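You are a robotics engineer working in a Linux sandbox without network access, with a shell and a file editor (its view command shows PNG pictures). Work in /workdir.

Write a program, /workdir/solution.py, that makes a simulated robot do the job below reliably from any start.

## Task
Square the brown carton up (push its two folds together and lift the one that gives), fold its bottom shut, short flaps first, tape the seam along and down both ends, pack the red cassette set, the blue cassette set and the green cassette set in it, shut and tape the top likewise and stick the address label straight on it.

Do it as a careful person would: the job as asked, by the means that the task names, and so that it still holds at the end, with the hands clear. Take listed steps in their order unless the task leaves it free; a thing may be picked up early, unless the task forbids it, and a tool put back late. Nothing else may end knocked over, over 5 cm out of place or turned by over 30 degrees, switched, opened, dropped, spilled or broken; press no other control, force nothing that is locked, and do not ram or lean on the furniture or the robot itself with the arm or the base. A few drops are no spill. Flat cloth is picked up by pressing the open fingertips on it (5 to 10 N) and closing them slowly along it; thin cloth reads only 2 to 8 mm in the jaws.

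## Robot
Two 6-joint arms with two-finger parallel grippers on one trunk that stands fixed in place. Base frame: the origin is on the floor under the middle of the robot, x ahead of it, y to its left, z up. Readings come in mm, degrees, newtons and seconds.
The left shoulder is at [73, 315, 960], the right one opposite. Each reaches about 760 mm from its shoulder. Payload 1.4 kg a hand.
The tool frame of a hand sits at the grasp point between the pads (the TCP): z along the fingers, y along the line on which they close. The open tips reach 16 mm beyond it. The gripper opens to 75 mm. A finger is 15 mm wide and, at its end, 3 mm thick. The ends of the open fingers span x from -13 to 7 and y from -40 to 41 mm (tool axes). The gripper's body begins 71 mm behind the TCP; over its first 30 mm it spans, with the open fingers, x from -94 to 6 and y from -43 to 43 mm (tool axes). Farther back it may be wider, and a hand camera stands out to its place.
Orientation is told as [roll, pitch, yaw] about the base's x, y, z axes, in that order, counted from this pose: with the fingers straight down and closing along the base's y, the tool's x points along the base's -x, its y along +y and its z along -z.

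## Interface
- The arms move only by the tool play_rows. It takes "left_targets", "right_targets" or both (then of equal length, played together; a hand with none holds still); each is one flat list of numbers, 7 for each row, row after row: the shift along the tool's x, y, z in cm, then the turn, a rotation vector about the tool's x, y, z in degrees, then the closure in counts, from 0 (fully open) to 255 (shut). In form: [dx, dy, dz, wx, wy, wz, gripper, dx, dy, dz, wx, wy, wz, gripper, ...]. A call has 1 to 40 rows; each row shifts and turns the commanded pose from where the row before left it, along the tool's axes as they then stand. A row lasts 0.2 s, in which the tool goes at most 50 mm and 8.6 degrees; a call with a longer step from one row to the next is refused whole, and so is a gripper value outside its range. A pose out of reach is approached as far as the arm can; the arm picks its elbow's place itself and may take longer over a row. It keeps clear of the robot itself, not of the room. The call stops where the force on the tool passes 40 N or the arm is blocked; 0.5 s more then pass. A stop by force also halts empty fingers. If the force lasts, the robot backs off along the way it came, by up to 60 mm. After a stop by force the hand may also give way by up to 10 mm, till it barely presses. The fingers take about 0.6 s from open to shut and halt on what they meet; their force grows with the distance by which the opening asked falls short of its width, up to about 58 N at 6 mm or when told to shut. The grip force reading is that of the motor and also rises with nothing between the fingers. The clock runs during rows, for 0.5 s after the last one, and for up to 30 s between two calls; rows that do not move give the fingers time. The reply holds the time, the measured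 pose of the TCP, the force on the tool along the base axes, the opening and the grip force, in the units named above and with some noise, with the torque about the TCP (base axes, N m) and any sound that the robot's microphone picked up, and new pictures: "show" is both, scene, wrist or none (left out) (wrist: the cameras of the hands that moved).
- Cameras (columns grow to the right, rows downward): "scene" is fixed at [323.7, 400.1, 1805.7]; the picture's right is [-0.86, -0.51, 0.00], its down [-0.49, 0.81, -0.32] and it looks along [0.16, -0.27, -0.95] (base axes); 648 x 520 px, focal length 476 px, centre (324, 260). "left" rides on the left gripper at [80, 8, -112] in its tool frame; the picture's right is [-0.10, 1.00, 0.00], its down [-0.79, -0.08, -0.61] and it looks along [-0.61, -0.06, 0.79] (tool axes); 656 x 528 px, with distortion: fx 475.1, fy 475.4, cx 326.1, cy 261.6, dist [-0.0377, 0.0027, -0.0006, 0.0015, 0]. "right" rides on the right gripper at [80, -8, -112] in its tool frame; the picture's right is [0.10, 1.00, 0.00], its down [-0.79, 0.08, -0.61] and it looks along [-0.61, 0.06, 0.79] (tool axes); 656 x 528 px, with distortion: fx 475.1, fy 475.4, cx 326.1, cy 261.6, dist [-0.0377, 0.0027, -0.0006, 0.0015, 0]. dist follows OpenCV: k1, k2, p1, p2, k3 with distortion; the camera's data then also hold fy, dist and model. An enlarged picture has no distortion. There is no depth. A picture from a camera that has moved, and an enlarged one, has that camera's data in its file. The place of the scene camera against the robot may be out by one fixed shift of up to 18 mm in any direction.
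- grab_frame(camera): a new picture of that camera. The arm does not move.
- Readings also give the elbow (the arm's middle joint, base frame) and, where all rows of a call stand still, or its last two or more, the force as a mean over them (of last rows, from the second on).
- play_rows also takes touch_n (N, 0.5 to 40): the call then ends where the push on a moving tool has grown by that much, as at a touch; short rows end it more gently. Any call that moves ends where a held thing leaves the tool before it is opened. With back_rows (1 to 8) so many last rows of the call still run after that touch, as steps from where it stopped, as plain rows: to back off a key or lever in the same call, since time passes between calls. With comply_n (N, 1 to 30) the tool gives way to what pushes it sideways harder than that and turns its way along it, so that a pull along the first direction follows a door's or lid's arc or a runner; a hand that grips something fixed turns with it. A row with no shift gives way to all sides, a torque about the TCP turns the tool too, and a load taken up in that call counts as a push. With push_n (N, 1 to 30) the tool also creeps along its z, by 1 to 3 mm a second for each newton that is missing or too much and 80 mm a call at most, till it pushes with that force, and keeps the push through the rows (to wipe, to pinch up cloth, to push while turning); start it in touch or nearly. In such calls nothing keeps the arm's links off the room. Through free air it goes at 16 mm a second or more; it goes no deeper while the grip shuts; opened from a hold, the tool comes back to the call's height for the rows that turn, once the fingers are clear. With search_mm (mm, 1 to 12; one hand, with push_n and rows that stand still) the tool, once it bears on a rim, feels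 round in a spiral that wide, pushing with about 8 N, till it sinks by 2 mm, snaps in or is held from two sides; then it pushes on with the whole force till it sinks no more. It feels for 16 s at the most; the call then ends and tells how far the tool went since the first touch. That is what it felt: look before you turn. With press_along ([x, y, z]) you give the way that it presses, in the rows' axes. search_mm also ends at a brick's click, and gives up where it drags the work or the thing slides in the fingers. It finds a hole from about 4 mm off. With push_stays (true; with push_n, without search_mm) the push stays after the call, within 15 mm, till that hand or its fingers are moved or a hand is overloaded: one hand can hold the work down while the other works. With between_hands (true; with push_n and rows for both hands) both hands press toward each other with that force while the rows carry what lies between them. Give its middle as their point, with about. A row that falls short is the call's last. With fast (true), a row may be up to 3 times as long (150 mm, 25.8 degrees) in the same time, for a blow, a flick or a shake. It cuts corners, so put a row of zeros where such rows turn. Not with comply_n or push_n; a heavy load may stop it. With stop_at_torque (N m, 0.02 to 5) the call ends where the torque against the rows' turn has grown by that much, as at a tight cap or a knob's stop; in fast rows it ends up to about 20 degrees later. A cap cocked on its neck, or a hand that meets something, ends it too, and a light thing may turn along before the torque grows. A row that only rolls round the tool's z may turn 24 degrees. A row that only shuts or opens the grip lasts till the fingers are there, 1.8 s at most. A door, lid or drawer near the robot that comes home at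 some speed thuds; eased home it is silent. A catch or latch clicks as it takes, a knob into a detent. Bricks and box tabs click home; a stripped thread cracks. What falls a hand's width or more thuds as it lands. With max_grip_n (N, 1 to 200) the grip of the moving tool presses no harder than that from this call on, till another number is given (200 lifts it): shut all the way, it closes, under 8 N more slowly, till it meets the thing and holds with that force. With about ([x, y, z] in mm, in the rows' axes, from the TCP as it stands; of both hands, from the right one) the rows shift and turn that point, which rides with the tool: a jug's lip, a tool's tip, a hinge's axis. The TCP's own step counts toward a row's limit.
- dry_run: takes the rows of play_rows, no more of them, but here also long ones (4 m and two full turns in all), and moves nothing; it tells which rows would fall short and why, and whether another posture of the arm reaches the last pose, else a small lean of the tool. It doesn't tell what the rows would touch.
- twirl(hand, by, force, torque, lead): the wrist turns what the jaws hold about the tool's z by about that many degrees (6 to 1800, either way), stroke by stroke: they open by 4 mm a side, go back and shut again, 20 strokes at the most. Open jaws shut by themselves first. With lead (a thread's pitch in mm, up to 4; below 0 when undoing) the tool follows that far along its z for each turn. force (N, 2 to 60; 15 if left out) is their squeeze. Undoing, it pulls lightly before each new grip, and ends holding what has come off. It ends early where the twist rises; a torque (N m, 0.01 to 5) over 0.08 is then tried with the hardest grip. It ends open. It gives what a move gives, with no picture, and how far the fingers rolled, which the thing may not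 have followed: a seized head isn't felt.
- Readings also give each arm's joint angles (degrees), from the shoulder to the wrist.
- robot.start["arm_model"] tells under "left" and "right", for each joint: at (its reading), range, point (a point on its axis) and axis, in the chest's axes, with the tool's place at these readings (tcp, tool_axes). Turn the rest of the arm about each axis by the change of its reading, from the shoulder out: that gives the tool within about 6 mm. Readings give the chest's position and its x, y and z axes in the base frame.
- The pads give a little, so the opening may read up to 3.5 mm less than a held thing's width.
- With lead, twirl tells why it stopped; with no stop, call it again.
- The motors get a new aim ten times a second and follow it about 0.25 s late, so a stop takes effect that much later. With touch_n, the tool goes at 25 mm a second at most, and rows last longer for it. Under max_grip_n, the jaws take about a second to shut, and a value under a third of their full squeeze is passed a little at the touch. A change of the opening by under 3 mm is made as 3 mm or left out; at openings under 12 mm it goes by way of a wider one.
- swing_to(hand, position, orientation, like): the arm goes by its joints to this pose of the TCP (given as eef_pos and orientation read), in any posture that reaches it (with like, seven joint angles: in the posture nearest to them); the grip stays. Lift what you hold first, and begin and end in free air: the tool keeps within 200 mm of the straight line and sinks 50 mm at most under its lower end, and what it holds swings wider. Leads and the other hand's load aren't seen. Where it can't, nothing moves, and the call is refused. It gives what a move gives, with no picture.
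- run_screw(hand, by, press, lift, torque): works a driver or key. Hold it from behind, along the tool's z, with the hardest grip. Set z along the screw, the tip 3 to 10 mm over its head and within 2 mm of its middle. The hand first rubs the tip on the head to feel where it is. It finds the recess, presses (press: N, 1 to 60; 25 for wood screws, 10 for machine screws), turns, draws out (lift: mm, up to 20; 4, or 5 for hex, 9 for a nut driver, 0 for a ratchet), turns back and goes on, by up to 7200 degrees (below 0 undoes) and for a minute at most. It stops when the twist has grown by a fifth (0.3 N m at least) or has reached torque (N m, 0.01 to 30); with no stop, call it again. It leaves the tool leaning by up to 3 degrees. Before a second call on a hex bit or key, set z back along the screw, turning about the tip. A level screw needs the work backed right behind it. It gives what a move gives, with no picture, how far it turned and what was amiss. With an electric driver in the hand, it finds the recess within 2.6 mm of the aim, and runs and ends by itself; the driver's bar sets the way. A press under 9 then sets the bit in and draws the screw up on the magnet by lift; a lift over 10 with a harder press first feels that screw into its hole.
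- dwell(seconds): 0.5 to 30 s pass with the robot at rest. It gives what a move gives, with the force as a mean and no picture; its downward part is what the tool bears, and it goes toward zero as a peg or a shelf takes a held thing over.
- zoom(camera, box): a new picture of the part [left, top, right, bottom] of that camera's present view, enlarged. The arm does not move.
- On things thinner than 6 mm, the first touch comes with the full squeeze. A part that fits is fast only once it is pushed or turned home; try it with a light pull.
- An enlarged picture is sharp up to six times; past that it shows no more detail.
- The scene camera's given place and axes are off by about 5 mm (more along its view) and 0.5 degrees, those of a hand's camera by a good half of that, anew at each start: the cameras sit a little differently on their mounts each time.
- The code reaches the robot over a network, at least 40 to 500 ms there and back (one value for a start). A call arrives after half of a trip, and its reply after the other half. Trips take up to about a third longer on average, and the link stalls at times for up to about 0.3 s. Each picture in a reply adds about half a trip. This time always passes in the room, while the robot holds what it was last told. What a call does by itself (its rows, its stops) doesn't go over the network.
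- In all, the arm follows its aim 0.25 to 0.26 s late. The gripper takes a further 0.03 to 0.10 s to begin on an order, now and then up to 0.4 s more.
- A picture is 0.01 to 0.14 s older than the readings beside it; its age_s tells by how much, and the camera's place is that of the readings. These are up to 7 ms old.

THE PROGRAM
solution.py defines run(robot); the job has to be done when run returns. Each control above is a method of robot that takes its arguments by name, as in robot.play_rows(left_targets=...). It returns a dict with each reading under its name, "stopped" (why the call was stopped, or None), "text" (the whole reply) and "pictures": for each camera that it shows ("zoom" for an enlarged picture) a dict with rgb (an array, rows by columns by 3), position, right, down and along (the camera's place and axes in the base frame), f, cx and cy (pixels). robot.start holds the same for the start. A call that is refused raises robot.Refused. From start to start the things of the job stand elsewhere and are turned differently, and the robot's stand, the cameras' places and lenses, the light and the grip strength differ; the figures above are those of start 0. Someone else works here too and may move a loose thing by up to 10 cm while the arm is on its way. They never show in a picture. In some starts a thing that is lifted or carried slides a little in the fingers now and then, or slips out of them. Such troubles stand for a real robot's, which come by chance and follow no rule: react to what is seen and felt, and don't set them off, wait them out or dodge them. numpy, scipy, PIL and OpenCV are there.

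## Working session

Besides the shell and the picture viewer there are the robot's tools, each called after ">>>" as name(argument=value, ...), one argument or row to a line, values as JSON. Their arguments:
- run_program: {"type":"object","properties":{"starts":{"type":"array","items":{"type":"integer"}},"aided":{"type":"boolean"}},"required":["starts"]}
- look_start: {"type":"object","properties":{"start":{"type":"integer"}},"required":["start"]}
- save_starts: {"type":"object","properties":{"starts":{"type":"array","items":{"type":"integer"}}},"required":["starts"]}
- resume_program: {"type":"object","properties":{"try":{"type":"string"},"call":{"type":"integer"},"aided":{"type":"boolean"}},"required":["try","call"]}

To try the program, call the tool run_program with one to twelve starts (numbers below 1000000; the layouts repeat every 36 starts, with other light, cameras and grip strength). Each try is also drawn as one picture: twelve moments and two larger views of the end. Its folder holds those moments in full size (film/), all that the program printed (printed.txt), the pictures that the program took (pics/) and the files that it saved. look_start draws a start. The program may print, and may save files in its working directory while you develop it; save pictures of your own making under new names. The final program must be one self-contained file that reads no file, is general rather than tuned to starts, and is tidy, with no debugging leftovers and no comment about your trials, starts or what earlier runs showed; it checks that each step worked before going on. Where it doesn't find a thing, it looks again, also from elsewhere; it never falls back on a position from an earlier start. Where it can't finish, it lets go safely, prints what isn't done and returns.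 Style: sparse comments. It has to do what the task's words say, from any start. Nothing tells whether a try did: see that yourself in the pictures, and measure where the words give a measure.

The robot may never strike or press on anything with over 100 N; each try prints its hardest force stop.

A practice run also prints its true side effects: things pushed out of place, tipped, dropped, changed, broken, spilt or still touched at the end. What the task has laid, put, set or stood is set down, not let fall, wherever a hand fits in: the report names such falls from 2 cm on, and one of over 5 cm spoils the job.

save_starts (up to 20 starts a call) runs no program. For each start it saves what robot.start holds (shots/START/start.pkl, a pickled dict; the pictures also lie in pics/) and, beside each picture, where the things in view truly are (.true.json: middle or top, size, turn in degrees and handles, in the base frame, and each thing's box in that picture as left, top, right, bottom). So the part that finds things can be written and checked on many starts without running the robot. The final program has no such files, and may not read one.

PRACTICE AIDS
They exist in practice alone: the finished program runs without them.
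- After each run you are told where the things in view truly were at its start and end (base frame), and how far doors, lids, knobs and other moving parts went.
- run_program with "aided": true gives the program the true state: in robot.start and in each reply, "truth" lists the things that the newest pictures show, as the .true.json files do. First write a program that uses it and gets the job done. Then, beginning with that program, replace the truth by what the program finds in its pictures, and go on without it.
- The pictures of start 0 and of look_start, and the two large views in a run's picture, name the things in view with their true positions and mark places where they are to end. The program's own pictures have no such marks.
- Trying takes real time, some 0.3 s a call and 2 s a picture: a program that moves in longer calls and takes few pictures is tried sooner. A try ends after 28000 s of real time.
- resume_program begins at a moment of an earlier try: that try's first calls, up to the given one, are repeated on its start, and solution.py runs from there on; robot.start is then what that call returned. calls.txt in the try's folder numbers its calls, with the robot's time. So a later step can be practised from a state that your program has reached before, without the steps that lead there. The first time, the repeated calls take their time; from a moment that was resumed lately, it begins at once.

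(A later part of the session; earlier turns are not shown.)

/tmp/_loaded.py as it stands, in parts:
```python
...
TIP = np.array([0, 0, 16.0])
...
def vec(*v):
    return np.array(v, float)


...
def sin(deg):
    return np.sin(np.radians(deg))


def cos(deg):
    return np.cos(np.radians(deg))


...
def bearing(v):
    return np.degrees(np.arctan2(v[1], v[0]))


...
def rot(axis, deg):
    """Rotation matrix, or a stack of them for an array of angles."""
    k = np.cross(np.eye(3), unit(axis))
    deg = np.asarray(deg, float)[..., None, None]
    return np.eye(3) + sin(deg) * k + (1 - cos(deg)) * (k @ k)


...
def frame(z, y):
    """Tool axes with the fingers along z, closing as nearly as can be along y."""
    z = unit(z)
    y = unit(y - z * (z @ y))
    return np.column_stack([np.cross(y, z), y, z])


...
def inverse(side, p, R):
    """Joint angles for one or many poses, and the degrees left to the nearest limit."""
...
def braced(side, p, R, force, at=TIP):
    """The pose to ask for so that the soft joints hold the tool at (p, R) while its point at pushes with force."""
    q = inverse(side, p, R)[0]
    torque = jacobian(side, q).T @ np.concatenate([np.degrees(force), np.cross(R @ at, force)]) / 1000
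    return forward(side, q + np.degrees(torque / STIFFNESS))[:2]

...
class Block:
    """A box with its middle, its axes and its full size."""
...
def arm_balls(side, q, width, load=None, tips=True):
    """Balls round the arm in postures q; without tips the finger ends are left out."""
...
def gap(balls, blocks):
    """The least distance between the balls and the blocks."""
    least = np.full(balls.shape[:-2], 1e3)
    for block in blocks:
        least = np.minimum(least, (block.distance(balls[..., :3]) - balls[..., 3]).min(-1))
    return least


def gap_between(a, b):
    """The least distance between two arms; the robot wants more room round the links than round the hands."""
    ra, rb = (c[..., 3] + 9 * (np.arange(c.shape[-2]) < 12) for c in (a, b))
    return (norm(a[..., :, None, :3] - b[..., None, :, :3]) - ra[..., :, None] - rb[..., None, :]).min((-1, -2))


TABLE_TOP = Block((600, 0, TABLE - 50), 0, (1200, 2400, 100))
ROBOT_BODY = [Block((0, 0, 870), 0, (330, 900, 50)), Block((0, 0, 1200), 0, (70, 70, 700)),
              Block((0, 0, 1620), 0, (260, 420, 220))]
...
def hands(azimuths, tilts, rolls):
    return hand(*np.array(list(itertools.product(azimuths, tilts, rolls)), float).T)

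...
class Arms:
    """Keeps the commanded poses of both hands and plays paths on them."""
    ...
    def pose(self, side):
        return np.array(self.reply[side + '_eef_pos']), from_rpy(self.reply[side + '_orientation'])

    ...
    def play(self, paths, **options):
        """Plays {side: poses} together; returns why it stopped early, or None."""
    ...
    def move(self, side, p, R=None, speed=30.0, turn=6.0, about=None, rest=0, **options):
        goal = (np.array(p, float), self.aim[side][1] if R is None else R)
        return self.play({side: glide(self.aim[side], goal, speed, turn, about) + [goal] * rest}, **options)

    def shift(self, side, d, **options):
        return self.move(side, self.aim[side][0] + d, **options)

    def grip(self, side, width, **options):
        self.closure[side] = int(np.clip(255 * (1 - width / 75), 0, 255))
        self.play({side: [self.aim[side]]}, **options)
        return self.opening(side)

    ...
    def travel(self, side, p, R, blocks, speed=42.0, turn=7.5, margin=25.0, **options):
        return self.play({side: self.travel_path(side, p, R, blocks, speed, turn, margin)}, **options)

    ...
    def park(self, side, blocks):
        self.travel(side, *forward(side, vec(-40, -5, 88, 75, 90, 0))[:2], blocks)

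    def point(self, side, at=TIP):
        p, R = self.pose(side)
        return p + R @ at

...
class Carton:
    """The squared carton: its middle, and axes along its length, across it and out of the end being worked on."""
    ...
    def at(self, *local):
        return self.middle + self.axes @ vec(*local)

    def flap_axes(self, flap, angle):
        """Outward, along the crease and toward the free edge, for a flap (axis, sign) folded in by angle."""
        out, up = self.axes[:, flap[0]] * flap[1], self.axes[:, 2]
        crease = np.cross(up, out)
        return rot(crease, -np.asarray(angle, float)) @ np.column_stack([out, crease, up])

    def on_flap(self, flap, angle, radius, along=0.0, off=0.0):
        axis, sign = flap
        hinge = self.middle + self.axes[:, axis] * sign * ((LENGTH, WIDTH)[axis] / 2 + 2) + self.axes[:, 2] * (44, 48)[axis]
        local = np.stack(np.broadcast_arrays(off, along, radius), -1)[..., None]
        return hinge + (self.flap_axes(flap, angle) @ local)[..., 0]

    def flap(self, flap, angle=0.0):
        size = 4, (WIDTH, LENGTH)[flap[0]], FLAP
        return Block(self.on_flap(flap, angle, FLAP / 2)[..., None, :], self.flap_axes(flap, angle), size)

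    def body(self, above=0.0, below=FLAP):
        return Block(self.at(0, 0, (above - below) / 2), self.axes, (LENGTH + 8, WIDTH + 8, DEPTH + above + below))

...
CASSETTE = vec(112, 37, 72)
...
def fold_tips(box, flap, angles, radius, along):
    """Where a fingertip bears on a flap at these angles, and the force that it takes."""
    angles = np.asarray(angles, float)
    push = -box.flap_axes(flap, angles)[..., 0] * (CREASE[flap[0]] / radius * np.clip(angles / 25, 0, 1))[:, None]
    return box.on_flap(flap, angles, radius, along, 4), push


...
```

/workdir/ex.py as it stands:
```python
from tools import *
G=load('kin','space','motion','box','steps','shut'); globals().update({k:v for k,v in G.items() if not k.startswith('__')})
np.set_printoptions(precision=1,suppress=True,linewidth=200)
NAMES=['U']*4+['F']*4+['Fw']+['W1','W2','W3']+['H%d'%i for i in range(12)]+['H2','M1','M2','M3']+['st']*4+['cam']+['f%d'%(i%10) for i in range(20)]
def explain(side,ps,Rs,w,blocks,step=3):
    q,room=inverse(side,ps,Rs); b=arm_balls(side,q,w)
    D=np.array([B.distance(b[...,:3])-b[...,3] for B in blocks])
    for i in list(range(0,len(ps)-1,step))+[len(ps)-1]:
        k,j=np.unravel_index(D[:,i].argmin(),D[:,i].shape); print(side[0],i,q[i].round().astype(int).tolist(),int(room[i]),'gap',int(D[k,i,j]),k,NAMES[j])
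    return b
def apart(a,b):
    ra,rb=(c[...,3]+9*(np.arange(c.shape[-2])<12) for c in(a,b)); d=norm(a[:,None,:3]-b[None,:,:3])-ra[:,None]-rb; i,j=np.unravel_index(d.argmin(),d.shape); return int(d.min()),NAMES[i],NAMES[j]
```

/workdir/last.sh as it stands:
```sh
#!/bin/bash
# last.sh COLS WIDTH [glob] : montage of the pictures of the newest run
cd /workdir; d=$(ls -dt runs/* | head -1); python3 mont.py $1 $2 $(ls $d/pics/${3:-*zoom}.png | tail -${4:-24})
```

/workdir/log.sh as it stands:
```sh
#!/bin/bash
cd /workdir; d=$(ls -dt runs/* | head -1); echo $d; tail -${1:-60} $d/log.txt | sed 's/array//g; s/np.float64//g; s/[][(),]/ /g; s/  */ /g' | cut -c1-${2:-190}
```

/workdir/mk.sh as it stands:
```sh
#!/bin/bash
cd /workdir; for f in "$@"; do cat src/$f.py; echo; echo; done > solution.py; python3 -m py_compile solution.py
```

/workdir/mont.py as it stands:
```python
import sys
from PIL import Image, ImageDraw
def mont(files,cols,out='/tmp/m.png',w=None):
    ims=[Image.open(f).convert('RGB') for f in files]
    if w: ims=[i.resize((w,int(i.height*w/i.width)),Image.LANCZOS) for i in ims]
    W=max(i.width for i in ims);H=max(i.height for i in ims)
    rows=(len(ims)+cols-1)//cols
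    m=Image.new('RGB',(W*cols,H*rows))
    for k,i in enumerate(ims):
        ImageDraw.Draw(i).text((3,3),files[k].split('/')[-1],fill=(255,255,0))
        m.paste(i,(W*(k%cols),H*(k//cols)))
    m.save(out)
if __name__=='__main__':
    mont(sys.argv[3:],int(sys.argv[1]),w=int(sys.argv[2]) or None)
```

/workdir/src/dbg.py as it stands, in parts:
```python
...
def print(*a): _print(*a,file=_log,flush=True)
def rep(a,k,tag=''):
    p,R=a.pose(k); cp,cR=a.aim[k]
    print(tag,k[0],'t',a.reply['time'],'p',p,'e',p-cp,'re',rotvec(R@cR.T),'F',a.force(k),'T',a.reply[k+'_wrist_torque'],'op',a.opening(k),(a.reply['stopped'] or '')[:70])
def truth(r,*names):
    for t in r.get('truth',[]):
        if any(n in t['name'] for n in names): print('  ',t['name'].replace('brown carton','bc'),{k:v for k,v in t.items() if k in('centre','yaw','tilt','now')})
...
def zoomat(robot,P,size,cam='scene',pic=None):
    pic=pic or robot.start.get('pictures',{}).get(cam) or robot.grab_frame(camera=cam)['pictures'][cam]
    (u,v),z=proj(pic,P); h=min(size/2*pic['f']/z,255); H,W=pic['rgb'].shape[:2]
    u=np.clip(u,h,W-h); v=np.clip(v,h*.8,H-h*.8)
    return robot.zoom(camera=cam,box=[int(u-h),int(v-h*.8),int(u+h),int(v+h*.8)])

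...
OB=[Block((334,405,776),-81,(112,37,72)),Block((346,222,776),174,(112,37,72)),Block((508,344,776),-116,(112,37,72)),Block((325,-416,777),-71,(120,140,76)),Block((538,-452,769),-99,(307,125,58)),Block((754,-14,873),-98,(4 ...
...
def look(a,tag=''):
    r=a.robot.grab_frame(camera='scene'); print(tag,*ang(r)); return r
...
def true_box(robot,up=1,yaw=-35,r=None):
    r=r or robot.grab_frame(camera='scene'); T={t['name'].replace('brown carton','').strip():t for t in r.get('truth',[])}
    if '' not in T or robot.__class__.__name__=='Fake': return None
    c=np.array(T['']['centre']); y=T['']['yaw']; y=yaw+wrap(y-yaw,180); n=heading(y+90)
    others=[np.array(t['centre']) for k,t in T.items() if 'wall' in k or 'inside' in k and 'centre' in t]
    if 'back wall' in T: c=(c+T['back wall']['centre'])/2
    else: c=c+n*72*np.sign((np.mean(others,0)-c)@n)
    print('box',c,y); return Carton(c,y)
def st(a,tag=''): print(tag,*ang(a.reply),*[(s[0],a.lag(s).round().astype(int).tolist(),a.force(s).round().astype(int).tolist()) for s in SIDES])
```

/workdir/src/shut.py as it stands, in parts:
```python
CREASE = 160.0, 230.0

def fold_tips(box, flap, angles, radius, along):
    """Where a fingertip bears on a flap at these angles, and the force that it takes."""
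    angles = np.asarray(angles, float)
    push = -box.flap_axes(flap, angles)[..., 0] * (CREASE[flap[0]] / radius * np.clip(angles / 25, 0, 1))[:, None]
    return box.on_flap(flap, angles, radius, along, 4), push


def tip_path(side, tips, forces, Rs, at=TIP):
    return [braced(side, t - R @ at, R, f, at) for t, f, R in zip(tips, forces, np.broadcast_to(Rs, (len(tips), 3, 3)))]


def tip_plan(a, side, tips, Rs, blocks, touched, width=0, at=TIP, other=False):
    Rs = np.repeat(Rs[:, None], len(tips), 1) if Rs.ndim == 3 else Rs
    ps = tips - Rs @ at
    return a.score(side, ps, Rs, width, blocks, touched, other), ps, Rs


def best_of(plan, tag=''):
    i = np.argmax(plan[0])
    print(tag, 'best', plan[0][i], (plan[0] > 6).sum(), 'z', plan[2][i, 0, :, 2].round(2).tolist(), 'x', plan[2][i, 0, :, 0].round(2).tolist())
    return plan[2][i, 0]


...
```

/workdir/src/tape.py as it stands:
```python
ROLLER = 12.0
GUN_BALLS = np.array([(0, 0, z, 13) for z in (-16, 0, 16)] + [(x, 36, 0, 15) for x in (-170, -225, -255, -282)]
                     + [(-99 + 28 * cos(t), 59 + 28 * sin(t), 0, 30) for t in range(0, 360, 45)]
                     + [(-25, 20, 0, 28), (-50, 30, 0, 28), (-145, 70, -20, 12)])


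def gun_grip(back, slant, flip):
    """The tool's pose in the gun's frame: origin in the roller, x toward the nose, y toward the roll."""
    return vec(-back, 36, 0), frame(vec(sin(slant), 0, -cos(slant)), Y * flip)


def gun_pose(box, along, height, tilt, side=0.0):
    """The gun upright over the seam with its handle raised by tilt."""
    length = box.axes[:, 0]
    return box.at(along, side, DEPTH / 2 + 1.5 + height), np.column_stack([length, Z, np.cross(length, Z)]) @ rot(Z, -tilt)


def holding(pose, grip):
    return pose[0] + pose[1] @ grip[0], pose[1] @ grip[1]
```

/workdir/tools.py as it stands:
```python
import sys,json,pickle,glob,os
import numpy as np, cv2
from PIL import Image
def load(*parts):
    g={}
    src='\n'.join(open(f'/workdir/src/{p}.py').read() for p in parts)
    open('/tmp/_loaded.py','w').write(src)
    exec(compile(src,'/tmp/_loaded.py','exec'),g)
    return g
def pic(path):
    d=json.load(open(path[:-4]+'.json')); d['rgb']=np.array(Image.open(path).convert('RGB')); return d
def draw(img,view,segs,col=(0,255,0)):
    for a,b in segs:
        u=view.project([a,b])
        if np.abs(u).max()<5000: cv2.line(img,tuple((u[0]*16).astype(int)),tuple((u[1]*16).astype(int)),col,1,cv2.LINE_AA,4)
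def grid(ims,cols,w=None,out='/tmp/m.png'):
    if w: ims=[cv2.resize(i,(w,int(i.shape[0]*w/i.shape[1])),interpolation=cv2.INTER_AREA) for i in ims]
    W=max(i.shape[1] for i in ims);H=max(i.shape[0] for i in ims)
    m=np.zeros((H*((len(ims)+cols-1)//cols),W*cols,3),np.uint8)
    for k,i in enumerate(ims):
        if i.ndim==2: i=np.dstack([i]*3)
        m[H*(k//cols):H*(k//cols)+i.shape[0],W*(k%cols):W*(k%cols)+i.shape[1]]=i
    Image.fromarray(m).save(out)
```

```bash
cd /workdir; ./log.sh 24 200; cat >> last.sh <<'E'
E
cat > show.py <<'E'
from tools import *
# show.py COLS W suffix:index ... : brightened montage of pictures of the newest run (index from the end)
d=sorted(glob.glob('runs/*'))[-1] if not os.environ.get('RUN') else glob.glob('runs/'+os.environ['RUN']+'*')[0]; ims=[]
for k in sys.argv[3:]:
    kind,_,idx=k.partition(':'); fs=sorted(glob.glob(f'{d}/pics/*_{kind}.png'),key=lambda f:int(os.path.basename(f).split('_')[0]))
    fs=[fs[-int(i)] for i in idx.split(',')] if idx and idx[0]!='l' else fs[-int(idx[1:] or 99):]
    for f in fs:
        im=(255*(np.array(Image.open(f).convert('RGB'))/255.)**.7).astype(np.uint8); cv2.putText(im,os.path.basename(f)[:-4],(4,22),0,.8,(255,255,0),2); ims.append(im)
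grid(ims,int(sys.argv[1]),int(sys.argv[2]))
E
python3 show.py 3 480 zoom:l2 left:2,1 right:2,1
```

```text
runs/044_start13
box 472.5 -33.5 859. -37.0
L2 best 15.0 1 z 0.25 0.62 -0.74 x -0.28 -0.69 -0.67 
L2 W 87.2 Bb:72 Fb:5 Lb:88 Rb:89 Ft:1 428.0 -89.0 859.0 -37.0 90 'l' -2 -3 -7 0 0 4 'r' 6 4 3 -3 -2 -1 
L2 W 87.2 Bb:72 Fb:10 Lb:88 Rb:89 Ft:1 438.0 -85.0 859.0 -32.0 90 'l' -4 -11 -7 3 3 4 'r' 15 13 10 -1 -5 1 
L2 W 87.2 Bb:72 Fb:9 Lb:88 Rb:89 Ft:-5 451.0 -71.0 859.0 -27.0 90 'l' -4 -16 -6 4 7 3 'r' 8 8 -6 -8 -9 17 
back W 87.2 Bb:49 Fb:8 Lb:88 Rb:89 Ft:-7 461.0 -68.0 861.0 -29.0 90 'l' -11 -20 -2 -4 7 3 'r' -1 7 -8 -4 -8 15 
out W 87.5 Bb:40 Fb:1 Lb:83 Rb:88 466.0 -62.0 859.0 -9.0 90 'l' 0 1 10 2 -1 0 'r' 2 3 -1 0 0 1 
hold best 10.782789828350655 2 z 0.51 -0.39 -0.77 x -0.61 0.46 -0.64 
hold W 87.6 Bb:90 Fb:7 Lb:91 Rb:90 Bt:-3 Ft:5 467.0 -72.0 859.0 -7.0 90 'l' -17 4 -8 -8 5 26 'r' 2 4 0 -2 -3 1 
held W 87.2 Bb:90 Fb:3 Lb:91 Rb:90 Bt:-6 Ft:7 467.0 -75.0 859.0 -7.0 90 'l' -29 17 -19 -7 4 30 'r' 2 3 5 0 -1 -1 
grip 21.7
 r t 301.7 p 527.2 -415.3 771. e -1.6 -1.2 2. re -0.4 0.3 -0.2 F -0.6 0.4 1.8 T 0.08 -0.15 0.05 op 21.7 
 r t 303.1 p 525.5 -409.5 790.8 e -3.3 4.6 -8.2 re 2.1 0.6 -0.1 F -0.8 0.3 -4.1 T 0.23 0.01 -0.05 op 21.7 
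 red tape gun {'centre': 538.0 -446.0 785.0 'yaw': -99.0 'tilt': 4}
 r t 305.9 p 534.4 -409.2 914.5 e 5.6 4.9 -4.5 re 2.2 -1.2 0.1 F -3.1 0.1 -4.9 T 0.24 -0.02 -0.01 op 21.7 
 red tape gun {'centre': 547.0 -446.0 909.0 'yaw': -98.0 'tilt': 4}Traceback (most recent call last):
  File "/workdir/show.py", line 6, in <module>
    fs=[fs[-int(i)] for i in idx.split(',')] if idx and idx[0]!='l' else fs[-int(idx[1:] or 99):]
        ~~^^^^^^^^^
IndexError: list index out of range
```

View /tmp/m.png

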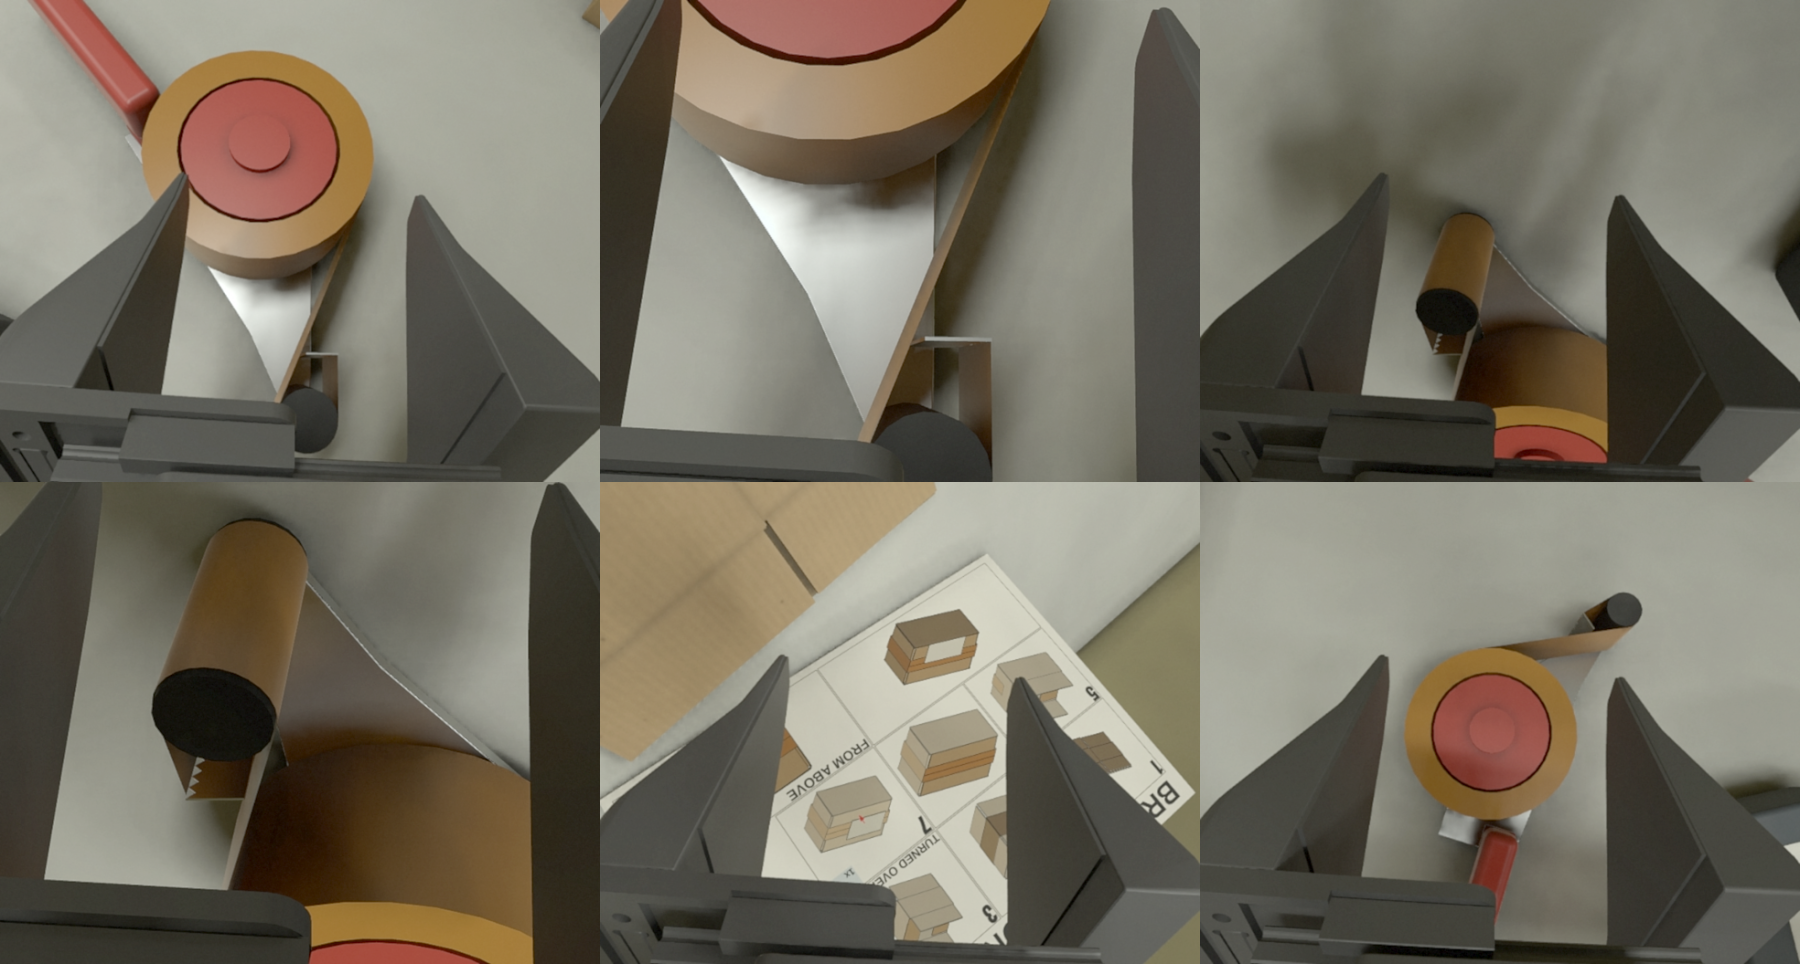

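```bash
cd /workdir
cat >> src/shut.py <<'E'


def pinch_fold(a, side, box, flap, alongs, leans, far, blocks, others, then=None):
    """Pinches an upright flap and turns it in about its crease."""
    angles = np.linspace(0, far, 11)
    grips = list(itertools.product(alongs, (42, 50), leans, (90, -90)))
    ps = np.array([box.on_flap(flap, angles, radius, along) for along, radius, _, _ in grips])
    Rs = np.array([box.flap_axes(flap, angles) @ rot(X, 180 - lean) @ rot(Z, roll) for _, _, lean, roll in grips])
    near = ps[:, :1] - np.outer((0, 30, 60), (1, 1, 1)) * Rs[:, :1, :, 2]
    score = np.minimum(a.score(side, ps[:, ::2], Rs[:, ::2], 6, blocks + others, [box.body()]),
                       a.score(side, near, np.repeat(Rs[:, :1], 3, 1), 40, blocks + others + [box.body()]))
    best = np.argmax(score)
    print('pinch', side, flap, grips[best], score[best], (score > 6).sum())
    ps, Rs = ps[best], Rs[best]
    a.grip(side, 40)
    a.travel(side, near[best, -1], Rs[0], blocks + others + [box.body(), box.flap(flap)])
    a.move(side, ps[0], speed=15)
    a.grip(side, 0, max_grip_n=30, show='scene'); st(a, 'pinch')
    path = [braced(side, p, R, -Z * 2, np.zeros(3)) for p, R in zip(ps, Rs)]
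    for part in (slice(0, 4), slice(4, 11)):
        a.play({side: path[part]}, show='scene'); st(a, 'fold'); print('   T', a.reply[side + '_wrist_torque'])
    if then:
        then()
    a.play({side: list(zip(ps[9:5:-1], Rs[9:5:-1]))})
    a.grip(side, 25)
    a.shift(side, -Rs[6][:, 2] * 60, speed=15, show='scene'); st(a, 'out')
E
cat > src/x5.py <<'E'
def run(robot):
    a=Arms(robot); B=[OB[0],Block((419,514,776),90,CASSETTE),Block((496,496,776),90,CASSETTE)]+OB[3:]+[TABLE_TOP]
    box=true_box(robot) or Carton((472,-33,859),-37)
    first,second=(1,1),(1,-1)
    if robot.__class__.__name__=='Fake':
        a.closure['left']=255; a.travel('left',box.on_flap(first,70,50,75),box.flap_axes(first,70)@rot(X,100)@rot(Z,-90),B)
    a.park('right',B+[box.body(),box.flap(second)])
    back=[(box.on_flap(first,t,50,75),box.flap_axes(first,t)@rot(X,100)@rot(Z,-90)) for t in (76,82,76,65,58,50,44)]
    a.play({'left':back},show='scene'); st(a,'back')
    a.grip('left',25); a.shift('left',-a.aim['left'][1][:,2]*60,show='scene'); st(a,'out')
    box=true_box(robot) or box
    pinch_fold(a,'left',box,second,(-75,-60),range(-90,-29,10),80,B,[box.flap(first,44)])
    box=true_box(robot) or box
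    length, across = box.axes[:, 0], box.axes[:, 1]
    tips=np.array([box.at(-20,0,h) for h in(120,100,85,70,60,54,51)]); lf=-Z*vec(0,0,4,8,10,10,10)[:,None]
    Rs=np.array([frame(length*sin(t)-Z*cos(t),across) for t in (35,45)])
    R=best_of(tip_plan(a,'left',tips,Rs,B,[box.body()],60,other=True),'hold')
    path=tip_path('left',tips,lf,R)
    a.grip('left',60); a.travel('left',*path[0],B+[box.body(),box.flap(first,44),box.flap(second,44)],show='wrist')
    for part in(slice(0,4),slice(4,7)): a.play({'left':path[part]},show='both'); st(a,'hold')
    print('tip',(a.point('left')-box.middle)@box.axes)
    zoomat(robot,box.middle+Z*50,350)
    gun=(vec(538,-452,769)+rot(Z,-99)@vec(142,-51,0),rot(Z,-99)); g=gun_grip(178,18,-1); p,R=holding(gun,g)
    a.closure['right']=70; a.travel('right',p+Z*70,R,B+[box.body()])
    a.move('right',p,speed=15,show='wrist'); print('grip',a.grip('right',0,max_grip_n=200))
    a.shift('right',Z*30,speed=8)
    a.shift('right',Z*120,speed=15,rest=3,show='both'); rep(a,'right'); truth(a.reply,'gun')
E
./mk.sh kin space motion box steps shut tape dbg x5; time PARK=1 python3 fake.py 13; cat log.txt
```

```text
!!REACH call 3 left (np.float64(-1.738819508489712), 1, array([426.,  30., 914.]), array([ 50.,  37., 145., -90., 113., -82.]))
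!!REACH call 11 left (np.float64(0.4654958455223266), 6, array([398.,  -5., 907.]), array([ 31.,  35., 146., -88.,  74.,  79.]))
pinch left (1, -1) (-75, 50, -80, 90) -1.352371520279661 0
   T [0.01, 0.01, 0.0]
   T [0.01, 0.01, 0.0]
hold best 15.0 2 z [0.46, -0.35, -0.82] x [-0.65, 0.49, -0.57]
tip [-42.3   0.6  34.2]
grip 74.9
real	0m1.381s
user	0m1.120s
sys	0m0.215s
```

```bash
cd /workdir; cat > t2.py <<'E'
from ex import *
exec(open('/workdir/src/tape.py').read())
def sc(side,p,R,width,blocks,touched=(),other=None,load=None):
    q,room=inverse(side,p,R); s=np.minimum(room.min(-1),20); ok=s>0
    if ok.any():
        b=arm_balls(side,q[ok],width,load)
        c=[s[ok],gap(b,blocks).min(-1),gap(b[...,4:,:],ROBOT_BODY).min(-1),gap(arm_balls(side,q[ok],width,tips=False),touched).min(-1)+6]
        if other is not None: c.append(gap_between(b[:,:3],other).min(-1)-4)
        s[ok]=np.minimum.reduce(c)
    return s
def pf(side,box,flap,alongs,leans,far,others,other=None):
    an=np.array([0,20,40,(40+far)/2,far]); grips=list(itertools.product(alongs,(40,50),leans,(90,-90)))
    ps=np.array([box.on_flap(flap,an,r,al) for al,r,_,_ in grips]); Rs=np.array([box.flap_axes(flap,an)@rot(X,180-l)@rot(Z,ro) for _,_,l,ro in grips])
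    s=sc(side,ps,Rs,6,[TABLE_TOP]+others,[box.body()],other)
    s=np.minimum(s,inverse(side,ps[:,0]-Rs[:,0,:,2]*50,Rs[:,0])[1]); i=s.argmax(); return s[i],grips[i]
def straddle(box):
    length=box.axes[:,0]; trail=vec(15,55,97); S=rot(length,np.interp(trail,(0,97),(35,17)))@frame(-Z,-length)
    p=fold_tips(box,(0,1),trail,62,-25)[0]-S@vec(0,-39,16); q,room=inverse('right',p,S); return room.min(),arm_balls('right',q[-1],75)
def tape(box):
    P=[gun_pose(box,*k) for k in((135,-40,80),(116,12,80),(0,12,65),(-116,12,35),(-116,-45,35),(-116,-45,55))]
    H=[holding(p,gun_grip(178,18,-1)) for p in P]; return inverse('right',np.array([h[0] for h in H]),np.array([h[1] for h in H]))[1].min()
if __name__=='__main__':
  for yaw in(-20,-35,-50,-65):
   for x in(400,440,480):
    out=[]
    for y in(-60,0):
      for top in(859,788):
        box=Carton((x,y,top),yaw); room,rb=straddle(box)
        l1=[pf('left',box,(1,1),(78,88),range(55,91,5),far,[box.flap((1,-1))],rb)[0] for far in(50,70)]
        l2=pf('left',box,(1,-1),(-60,-78,-88),range(-90,-19,10),70,[box.flap((1,1),38)])[0]
        out.append('W%3d L1%4d%4d L2%4d T%3d'%(room,*l1,l2,tape(box)))
    print(yaw,x,' | '.join(out))
E
python3 t2.py
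```

```text
-20 400 W 34 L1  20  14 L2   0 T 17 | W 49 L1  10   0 L2   0 T  9 | W 33 L1  18  12 L2  -2 T 28 | W 47 L1  10   0 L2  -1 T 22
-20 440 W 29 L1  20  14 L2   8 T 17 | W 45 L1  18   0 L2  -1 T  9 | W 24 L1  19  14 L2   6 T 29 | W 40 L1  11   0 L2  -1 T 23
-20 480 W 15 L1  20  14 L2   8 T 18 | W 32 L1  20   4 L2   0 T 11 | W  8 L1  20  14 L2   8 T 17 | W 23 L1  16   0 L2   0 T 23
-35 400 W 38 L1  20  11 L2   0 T 36 | W 53 L1  11   0 L2   0 T 27 | W 35 L1  17   7 L2  -2 T 38 | W 50 L1  10   0 L2  -1 T 37
-35 440 W 34 L1  20  13 L2   8 T 36 | W 49 L1  17  -1 L2   0 T 29 | W 30 L1  20   7 L2   7 T 44 | W 43 L1  11   0 L2   0 T 35
-35 480 W 29 L1  20  14 L2   8 T 37 | W 42 L1  20   5 L2   0 T 28 | W 15 L1  20   8 L2   8 T 39 | W 28 L1  14  -1 L2   0 T 35
-50 400 W 40 L1  20   7 L2   8 T 28 | W 55 L1  11  -1 L2   0 T 28 | W 36 L1  12   3 L2   8 T 27 | W 51 L1  10   0 L2  -4 T 27
-50 440 W 36 L1  20   7 L2   8 T 33 | W 51 L1  13   0 L2   2 T 33 | W 32 L1  19   6 L2   8 T 32 | W 45 L1  11  -2 L2   0 T 32
-50 480 W 31 L1  20  11 L2  11 T 39 | W 44 L1  17   0 L2   7 T 39 | W 17 L1  20   7 L2   9 T 37 | W 29 L1  11  -2 L2   7 T 37
-65 400 W 39 L1  20   6 L2   9 T 19 | W 54 L1  11   0 L2   8 T 19 | W 35 L1  16   2 L2   8 T 16 | W 50 L1  10  -8 L2   6 T 18
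-65 440 W 36 L1  20   7 L2  14 T 23 | W 51 L1  14  -1 L2   8 T 23 | W 31 L1  20   7 L2  13 T 15 | W 44 L1  11  -1 L2   8 T 22
-65 480 W 32 L1  20  12 L2  14 T 28 | W 45 L1  19   0 L2   8 T 28 | W 17 L1  20   9 L2  14 T 12 | W 29 L1  17   0 L2   8 T 22
```

```bash
cd /workdir; sed -i 's/CREASE = 160.0, 230.0/CREASE = 160.0, 330.0/; s/np.clip(angles \/ 25, 0, 1)/np.clip(angles \/ 15, 0, 1)/' src/shut.py
cat > src/x5.py <<'E'
def run(robot):
    a=Arms(robot); B=[OB[0],Block((419,514,776),90,CASSETTE),Block((496,496,776),90,CASSETTE)]+OB[3:]+[TABLE_TOP]
    box=true_box(robot) or Carton((472,-33,859),-37)
    length, across = box.axes[:, 0], box.axes[:, 1]
    first,second=(1,1),(1,-1)
    pin=lambda t:(box.on_flap(first,t,50,75),box.flap_axes(first,t)@rot(X,100)@rot(Z,-90))
    if robot.__class__.__name__=='Fake':
        a.closure['left']=255; a.travel('left',*pin(70),B)
    a.move('left',*braced('left',*pin(56),-Z*2,np.zeros(3)))
    angles = vec(-18, -8, 0, 7, 15, 22, 30, 40, 50, 60, 70, 80, 92)
    rt, rf = fold_tips(box, second, angles, 60, -62)
    R = best_of(tip_plan(a, 'right', rt, hands(bearing(across)+vec(0,15,30),(30,42),(0,)), B, [box.flap(second, angles), box.body()], other=True), 'L2')
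    rp = tip_path('right', rt, rf, R)
    lp=[braced('left',*pin(56),-Z*2-f*vec(1,1,0),np.zeros(3)) for f in rf]
    a.grip('right',0)
    a.travel('right', *rp[0], B + [box.flap(second), box.body()])
    for part in (slice(0,5),slice(5, 7),slice(7,10), slice(10, 13)):
        a.play({'right': rp[part],'left':lp[part]}, show='scene'); st(a, 'L2'); print('  tips',a.point('right')-rt[part][-1],a.pose('left')[0]-pin(56)[0])
    a.play({'left':[pin(45),pin(35)]})
    a.grip('left',25); a.shift('left',-a.aim['left'][1][:,2]*60,show='scene'); st(a,'out')
    a.play({'right':[(t-R@TIP,R) for t in rt[:5:-1]]},show='scene'); st(a,'off')
    a.shift('right',Z*40); a.park('right',B+[box.body(60)])
    box=true_box(robot) or box; look(a)
    length, across = box.axes[:, 0], box.axes[:, 1]
    tips=np.array([box.at(-20,y,h) for y,h in((8,130),(8,100),(6,85),(3,70),(0,60),(0,54),(0,51))]); lf=-Z*vec(0,0,4,8,10,10,10)[:,None]
    Rs=np.array([frame(length*sin(t)-Z*cos(t),across) for t in (35,45)])
    R=best_of(tip_plan(a,'left',tips,Rs,B,[box.body()],75,other=True),'hold')
    path=tip_path('left',tips,lf,R)
    a.grip('left',75); a.travel('left',*path[0],B+[box.body(),box.flap(first,30),box.flap(second,48)],show='wrist')
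    for part in(slice(0,4),slice(4,7)): a.play({'left':path[part]},show='both'); st(a,'hold')
    print('tip',(a.point('left')-box.middle)@box.axes)
    zoomat(robot,box.middle+Z*50,350)
    gun=(vec(538,-452,769)+rot(Z,-99)@vec(142,-51,0),rot(Z,-99)); g=gun_grip(178,18,-1); p,R=holding(gun,g)
    a.closure['right']=70; a.travel('right',p+Z*70,R,B+[box.body()])
    a.move('right',p,speed=15,show='wrist'); print('grip',a.grip('right',0,max_grip_n=200))
    a.shift('right',Z*30,speed=8)
    a.shift('right',Z*120,speed=15,rest=3,show='both'); rep(a,'right'); truth(a.reply,'gun')
E
./mk.sh kin space motion box steps shut tape dbg x5; time PARK=1 python3 fake.py 13; cat log.txt
```

```text
L2 best 5.618227402558476 0 z [0.08, 0.66, -0.74] x [-0.09, -0.74, -0.67]
  tips [13.5  9.5  7.3] [ -6.8 -11.7  -8.6]
  tips [10.8  6.6  4.1] [ -6.2 -10.4  -8.6]
  tips [ 3.3 -0.8 -2.8] [-4.2 -5.5 -8.6]
  tips [-6.2 -8.9 -9. ] [-1.5  1.7 -8.4]
hold best 15.0 2 z [0.46, -0.35, -0.82] x [-0.65, 0.49, -0.57]
tip [-42.3   0.6  34.2]
grip 74.9
real	0m0.641s
user	0m0.764s
sys	0m0.050s
```

>>> resume_program(
  try="043_start13",
  call=138,
  aided=true,
)

```text
start 13: the program ran to its end; ended at 310 s after 26 calls; force stops 0; side effects: post carton back bottom is still touched; post carton front bottom is still touched; post gun is still touched; picture: runs/045_start13/film.png
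truly, at the start (base frame, mm): brown carton middle [487.0, 71.0, 742.0], turned -88.0 degrees; cassette set middle [334.0, 405.0, 776.0], turned -81.0 degrees; brown carton inside top [444.0, 70.0, 813.0], turned -88.0 degrees; cassette set middle [346.0, 212.0, 776.0], turned 174.0 degrees; cassette set middle [508.0, 344.0, 776.0], turned -116.0 degrees; address label middle [305.0, -424.0, 815.0], turned -71.0 degrees; brown carton back bottom flap middle [408.0, -72.0, 751.0], turned to 0.0 degrees (shut 90.0, open 0.0); brown carton front bottom flap middle [403.0, 68.0, 742.0], turned to 0.0 degrees (shut 90.0, open 0.0); brown carton left bottom flap middle [406.0, 98.0, 748.0], turned to 0.0 degrees (shut 90.0, open 0.0); brown carton back wall middle [492.0, -68.0, 751.0], turned to 178.0 degrees (shut 90.0, open 0.0); brown carton left wall middle [485.0, 102.0, 748.0], turned to 2.0 degrees (shut 90.0, open 0.0); brown carton back top flap middle [576.0, -65.0, 751.0], turned to 0.0 degrees (shut 90.0, open 0.0); brown carton front top flap middle [570.0, 75.0, 742.0], turned to 0.0 degrees (shut 90.0, open 0.0); brown carton left top flap middle [565.0, 105.0, 748.0], turned to 0.0 degrees (shut 90.0, open 0.0); label feeder middle [330.0, -416.0, 777.0], turned -71.0 degrees
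truly, at the end (base frame, mm): brown carton middle [435.0, -86.0, 859.0], turned -37.0 degrees; cassette set middle [334.0, 405.0, 776.0], turned -81.0 degrees; brown carton inside top [479.0, -29.0, 901.0], turned -37.0 degrees; cassette set middle [419.0, 514.0, 776.0], turned -90.0 degrees; cassette set middle [496.0, 496.0, 776.0], turned -91.0 degrees; address label middle [305.0, -424.0, 815.0], turned -71.0 degrees; brown carton back bottom flap middle [500.0, 1.0, 907.0], turned to 89.9 degrees (shut 90.0, open 0.0); brown carton left bottom flap middle [426.0, 12.0, 903.0], turned to 90.0 degrees (shut 90.0, open 0.0); brown carton front bottom flap middle [457.0, -58.0, 907.0], turned to 90.3 degrees (shut 90.0, open 0.0); red tape gun middle [546.0, -446.0, 911.0], turned -98.0 degrees; brown carton back wall middle [521.0, 29.0, 859.0], turned to 89.6 degrees (shut 90.0, open 0.0); brown carton left wall middle [397.0, 34.0, 859.0], turned to 90.4 degrees (shut 90.0, open 0.0); brown carton right bottom flap middle [531.0, -69.0, 903.0], turned to 90.0 degrees (shut 90.0, open 0.0); brown carton right wall middle [559.0, -90.0, 859.0], turned to 90.4 degrees (shut 90.0, open 0.0); brown carton left top flap middle [397.0, 34.0, 779.0], turned to 0.0 degrees (shut 90.0, open 0.0); brown carton back top flap middle [522.0, 30.0, 775.0], turned to -1.9 degrees (shut 90.0, open 0.0)
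truly, parts that move: brown carton back bottom flap turns from 90 (shut) to 0 (open) degrees: 0 at the start, 0 to 89.9 on the way, 89.9 at the end; brown carton front bottom flap turns from 90 (shut) to 0 (open) degrees: 0 at the start, -0.3 to 90.3 on the way, 90.3 at the end; brown carton left bottom flap turns from 90 (shut) to 0 (open) degrees: 0 at the start, 0 to 90 on the way, 90 at the end; brown carton back wall turns from 90 (shut) to 0 (open) degrees: 178 at the start, 89.4 to 178 on the way, 89.6 at the end; brown carton left wall turns from 90 (shut) to 0 (open) degrees: 2 at the start, 2 to 90.6 on the way, 90.4 at the end; brown carton back top flap turns from 90 (shut) to 0 (open) degrees: 0 at the start, -1.9 to 14 on the way, -1.9 at the end; brown carton front top flap turns from 90 (shut) to 0 (open) degrees: 0 at the start, -13.3 to 3.5 on the way, 3.5 at the end; brown carton left top flap turns from 90 (shut) to 0 (open) degrees: 0 at the start, 0 to 0 on the way, 0 at the end
```

```bash
cd /workdir; ./log.sh 24 200; python3 show.py 3 480 zoom:1 left:3,1 
```

```text
runs/045_start13
box 472.5 -33.5 859. -37.0
L2 best 14.857472369487883 4 z 0.08 0.66 -0.74 x -0.09 -0.74 -0.67 
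L2 W 87.7 Bb:59 Fb:12 Lb:86 Rb:89 Ft:1 427.0 -95.0 859.0 -40.0 90 'l' -8 -9 -10 -1 4 5 'r' 13 11 6 -2 -4 1 
 tips 0.6 -1.5 1.5 0.3 -3.4 0.6 
L2 W 88.0 Bb:59 Fb:20 Lb:86 Rb:89 Bt:1 429.0 -95.0 859.0 -40.0 90 'l' -7 -8 -10 4 3 3 'r' 17 12 6 -6 -4 2 
 tips -6.1 -5.3 -1.7 0.6 -2.6 0.9 
L2 W 88.4 Bb:59 Fb:53 Lb:88 Rb:88 Bt:2 430.0 -95.0 859.0 -40.0 90 'l' -6 -4 -10 1 5 3 'r' 10 6 -3 -3 -6 10 
 tips -6.8 -6.6 0.1 1.6 -1.8 0.7 
L2 W 90.6 Bb:61 Fb:57 Lb:88 Rb:88 Bt:14 Ft:-13 441.0 -81.0 857.0 -39.0 90 'l' -8 -13 -7 7 10 2 'r' -2 -7 -27 -6 -14 34 
 tips -4.7 -1.9 18.3 6.2 13.5 -2.1 
out W 90.4 Bb:38 Fb:90 Lb:90 Rb:90 Bt:4 439.0 -80.0 859.0 -37.0 90 'l' -1 3 11 1 -1 0 'r' -4 -13 -18 0 -2 14 
off W 90.4 Bb:38 Fb:47 Lb:86 Rb:87 Bt:3 438.0 -81.0 859.0 -37.0 90 'l' 1 4 12 1 0 0 'r' 2 -1 -1 2 1 0 
box 481.5 -23.5 859. -37.0
 W 90.4 Bb:38 Fb:47 Lb:86 Rb:87 Bt:3 438.0 -81.0 859.0 -37.0 90 
hold best 15.0 2 z 0.46 -0.35 -0.82 x -0.65 0.49 -0.57 
hold W 90.3 Bb:82 Fb:88 Lb:90 Ft:2 438.0 -82.0 859.0 -37.0 90 'l' -14 14 -3 -1 1 16 'r' -1 0 -4 1 0 0 
hold W 90.4 Bb:87 Fb:90 Lb:90 Ft:4 436.0 -84.0 859.0 -37.0 90 'l' -16 16 -13 -5 6 30 'r' -1 0 -4 0 0 0 
tip -20.4 -2.8 47. 
grip 21.7
 r t 310.2 p 532.6 -408.6 913.7 e 3.8 5.5 -5.3 re 2.2 -0.8 -0.1 F -3.5 0.2 -4.7 T 0.24 -0.08 -0.02 op 21.7 
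 red tape gun {'centre': 546.0 -446.0 911.0 'yaw': -98.0 'tilt': 4}
```

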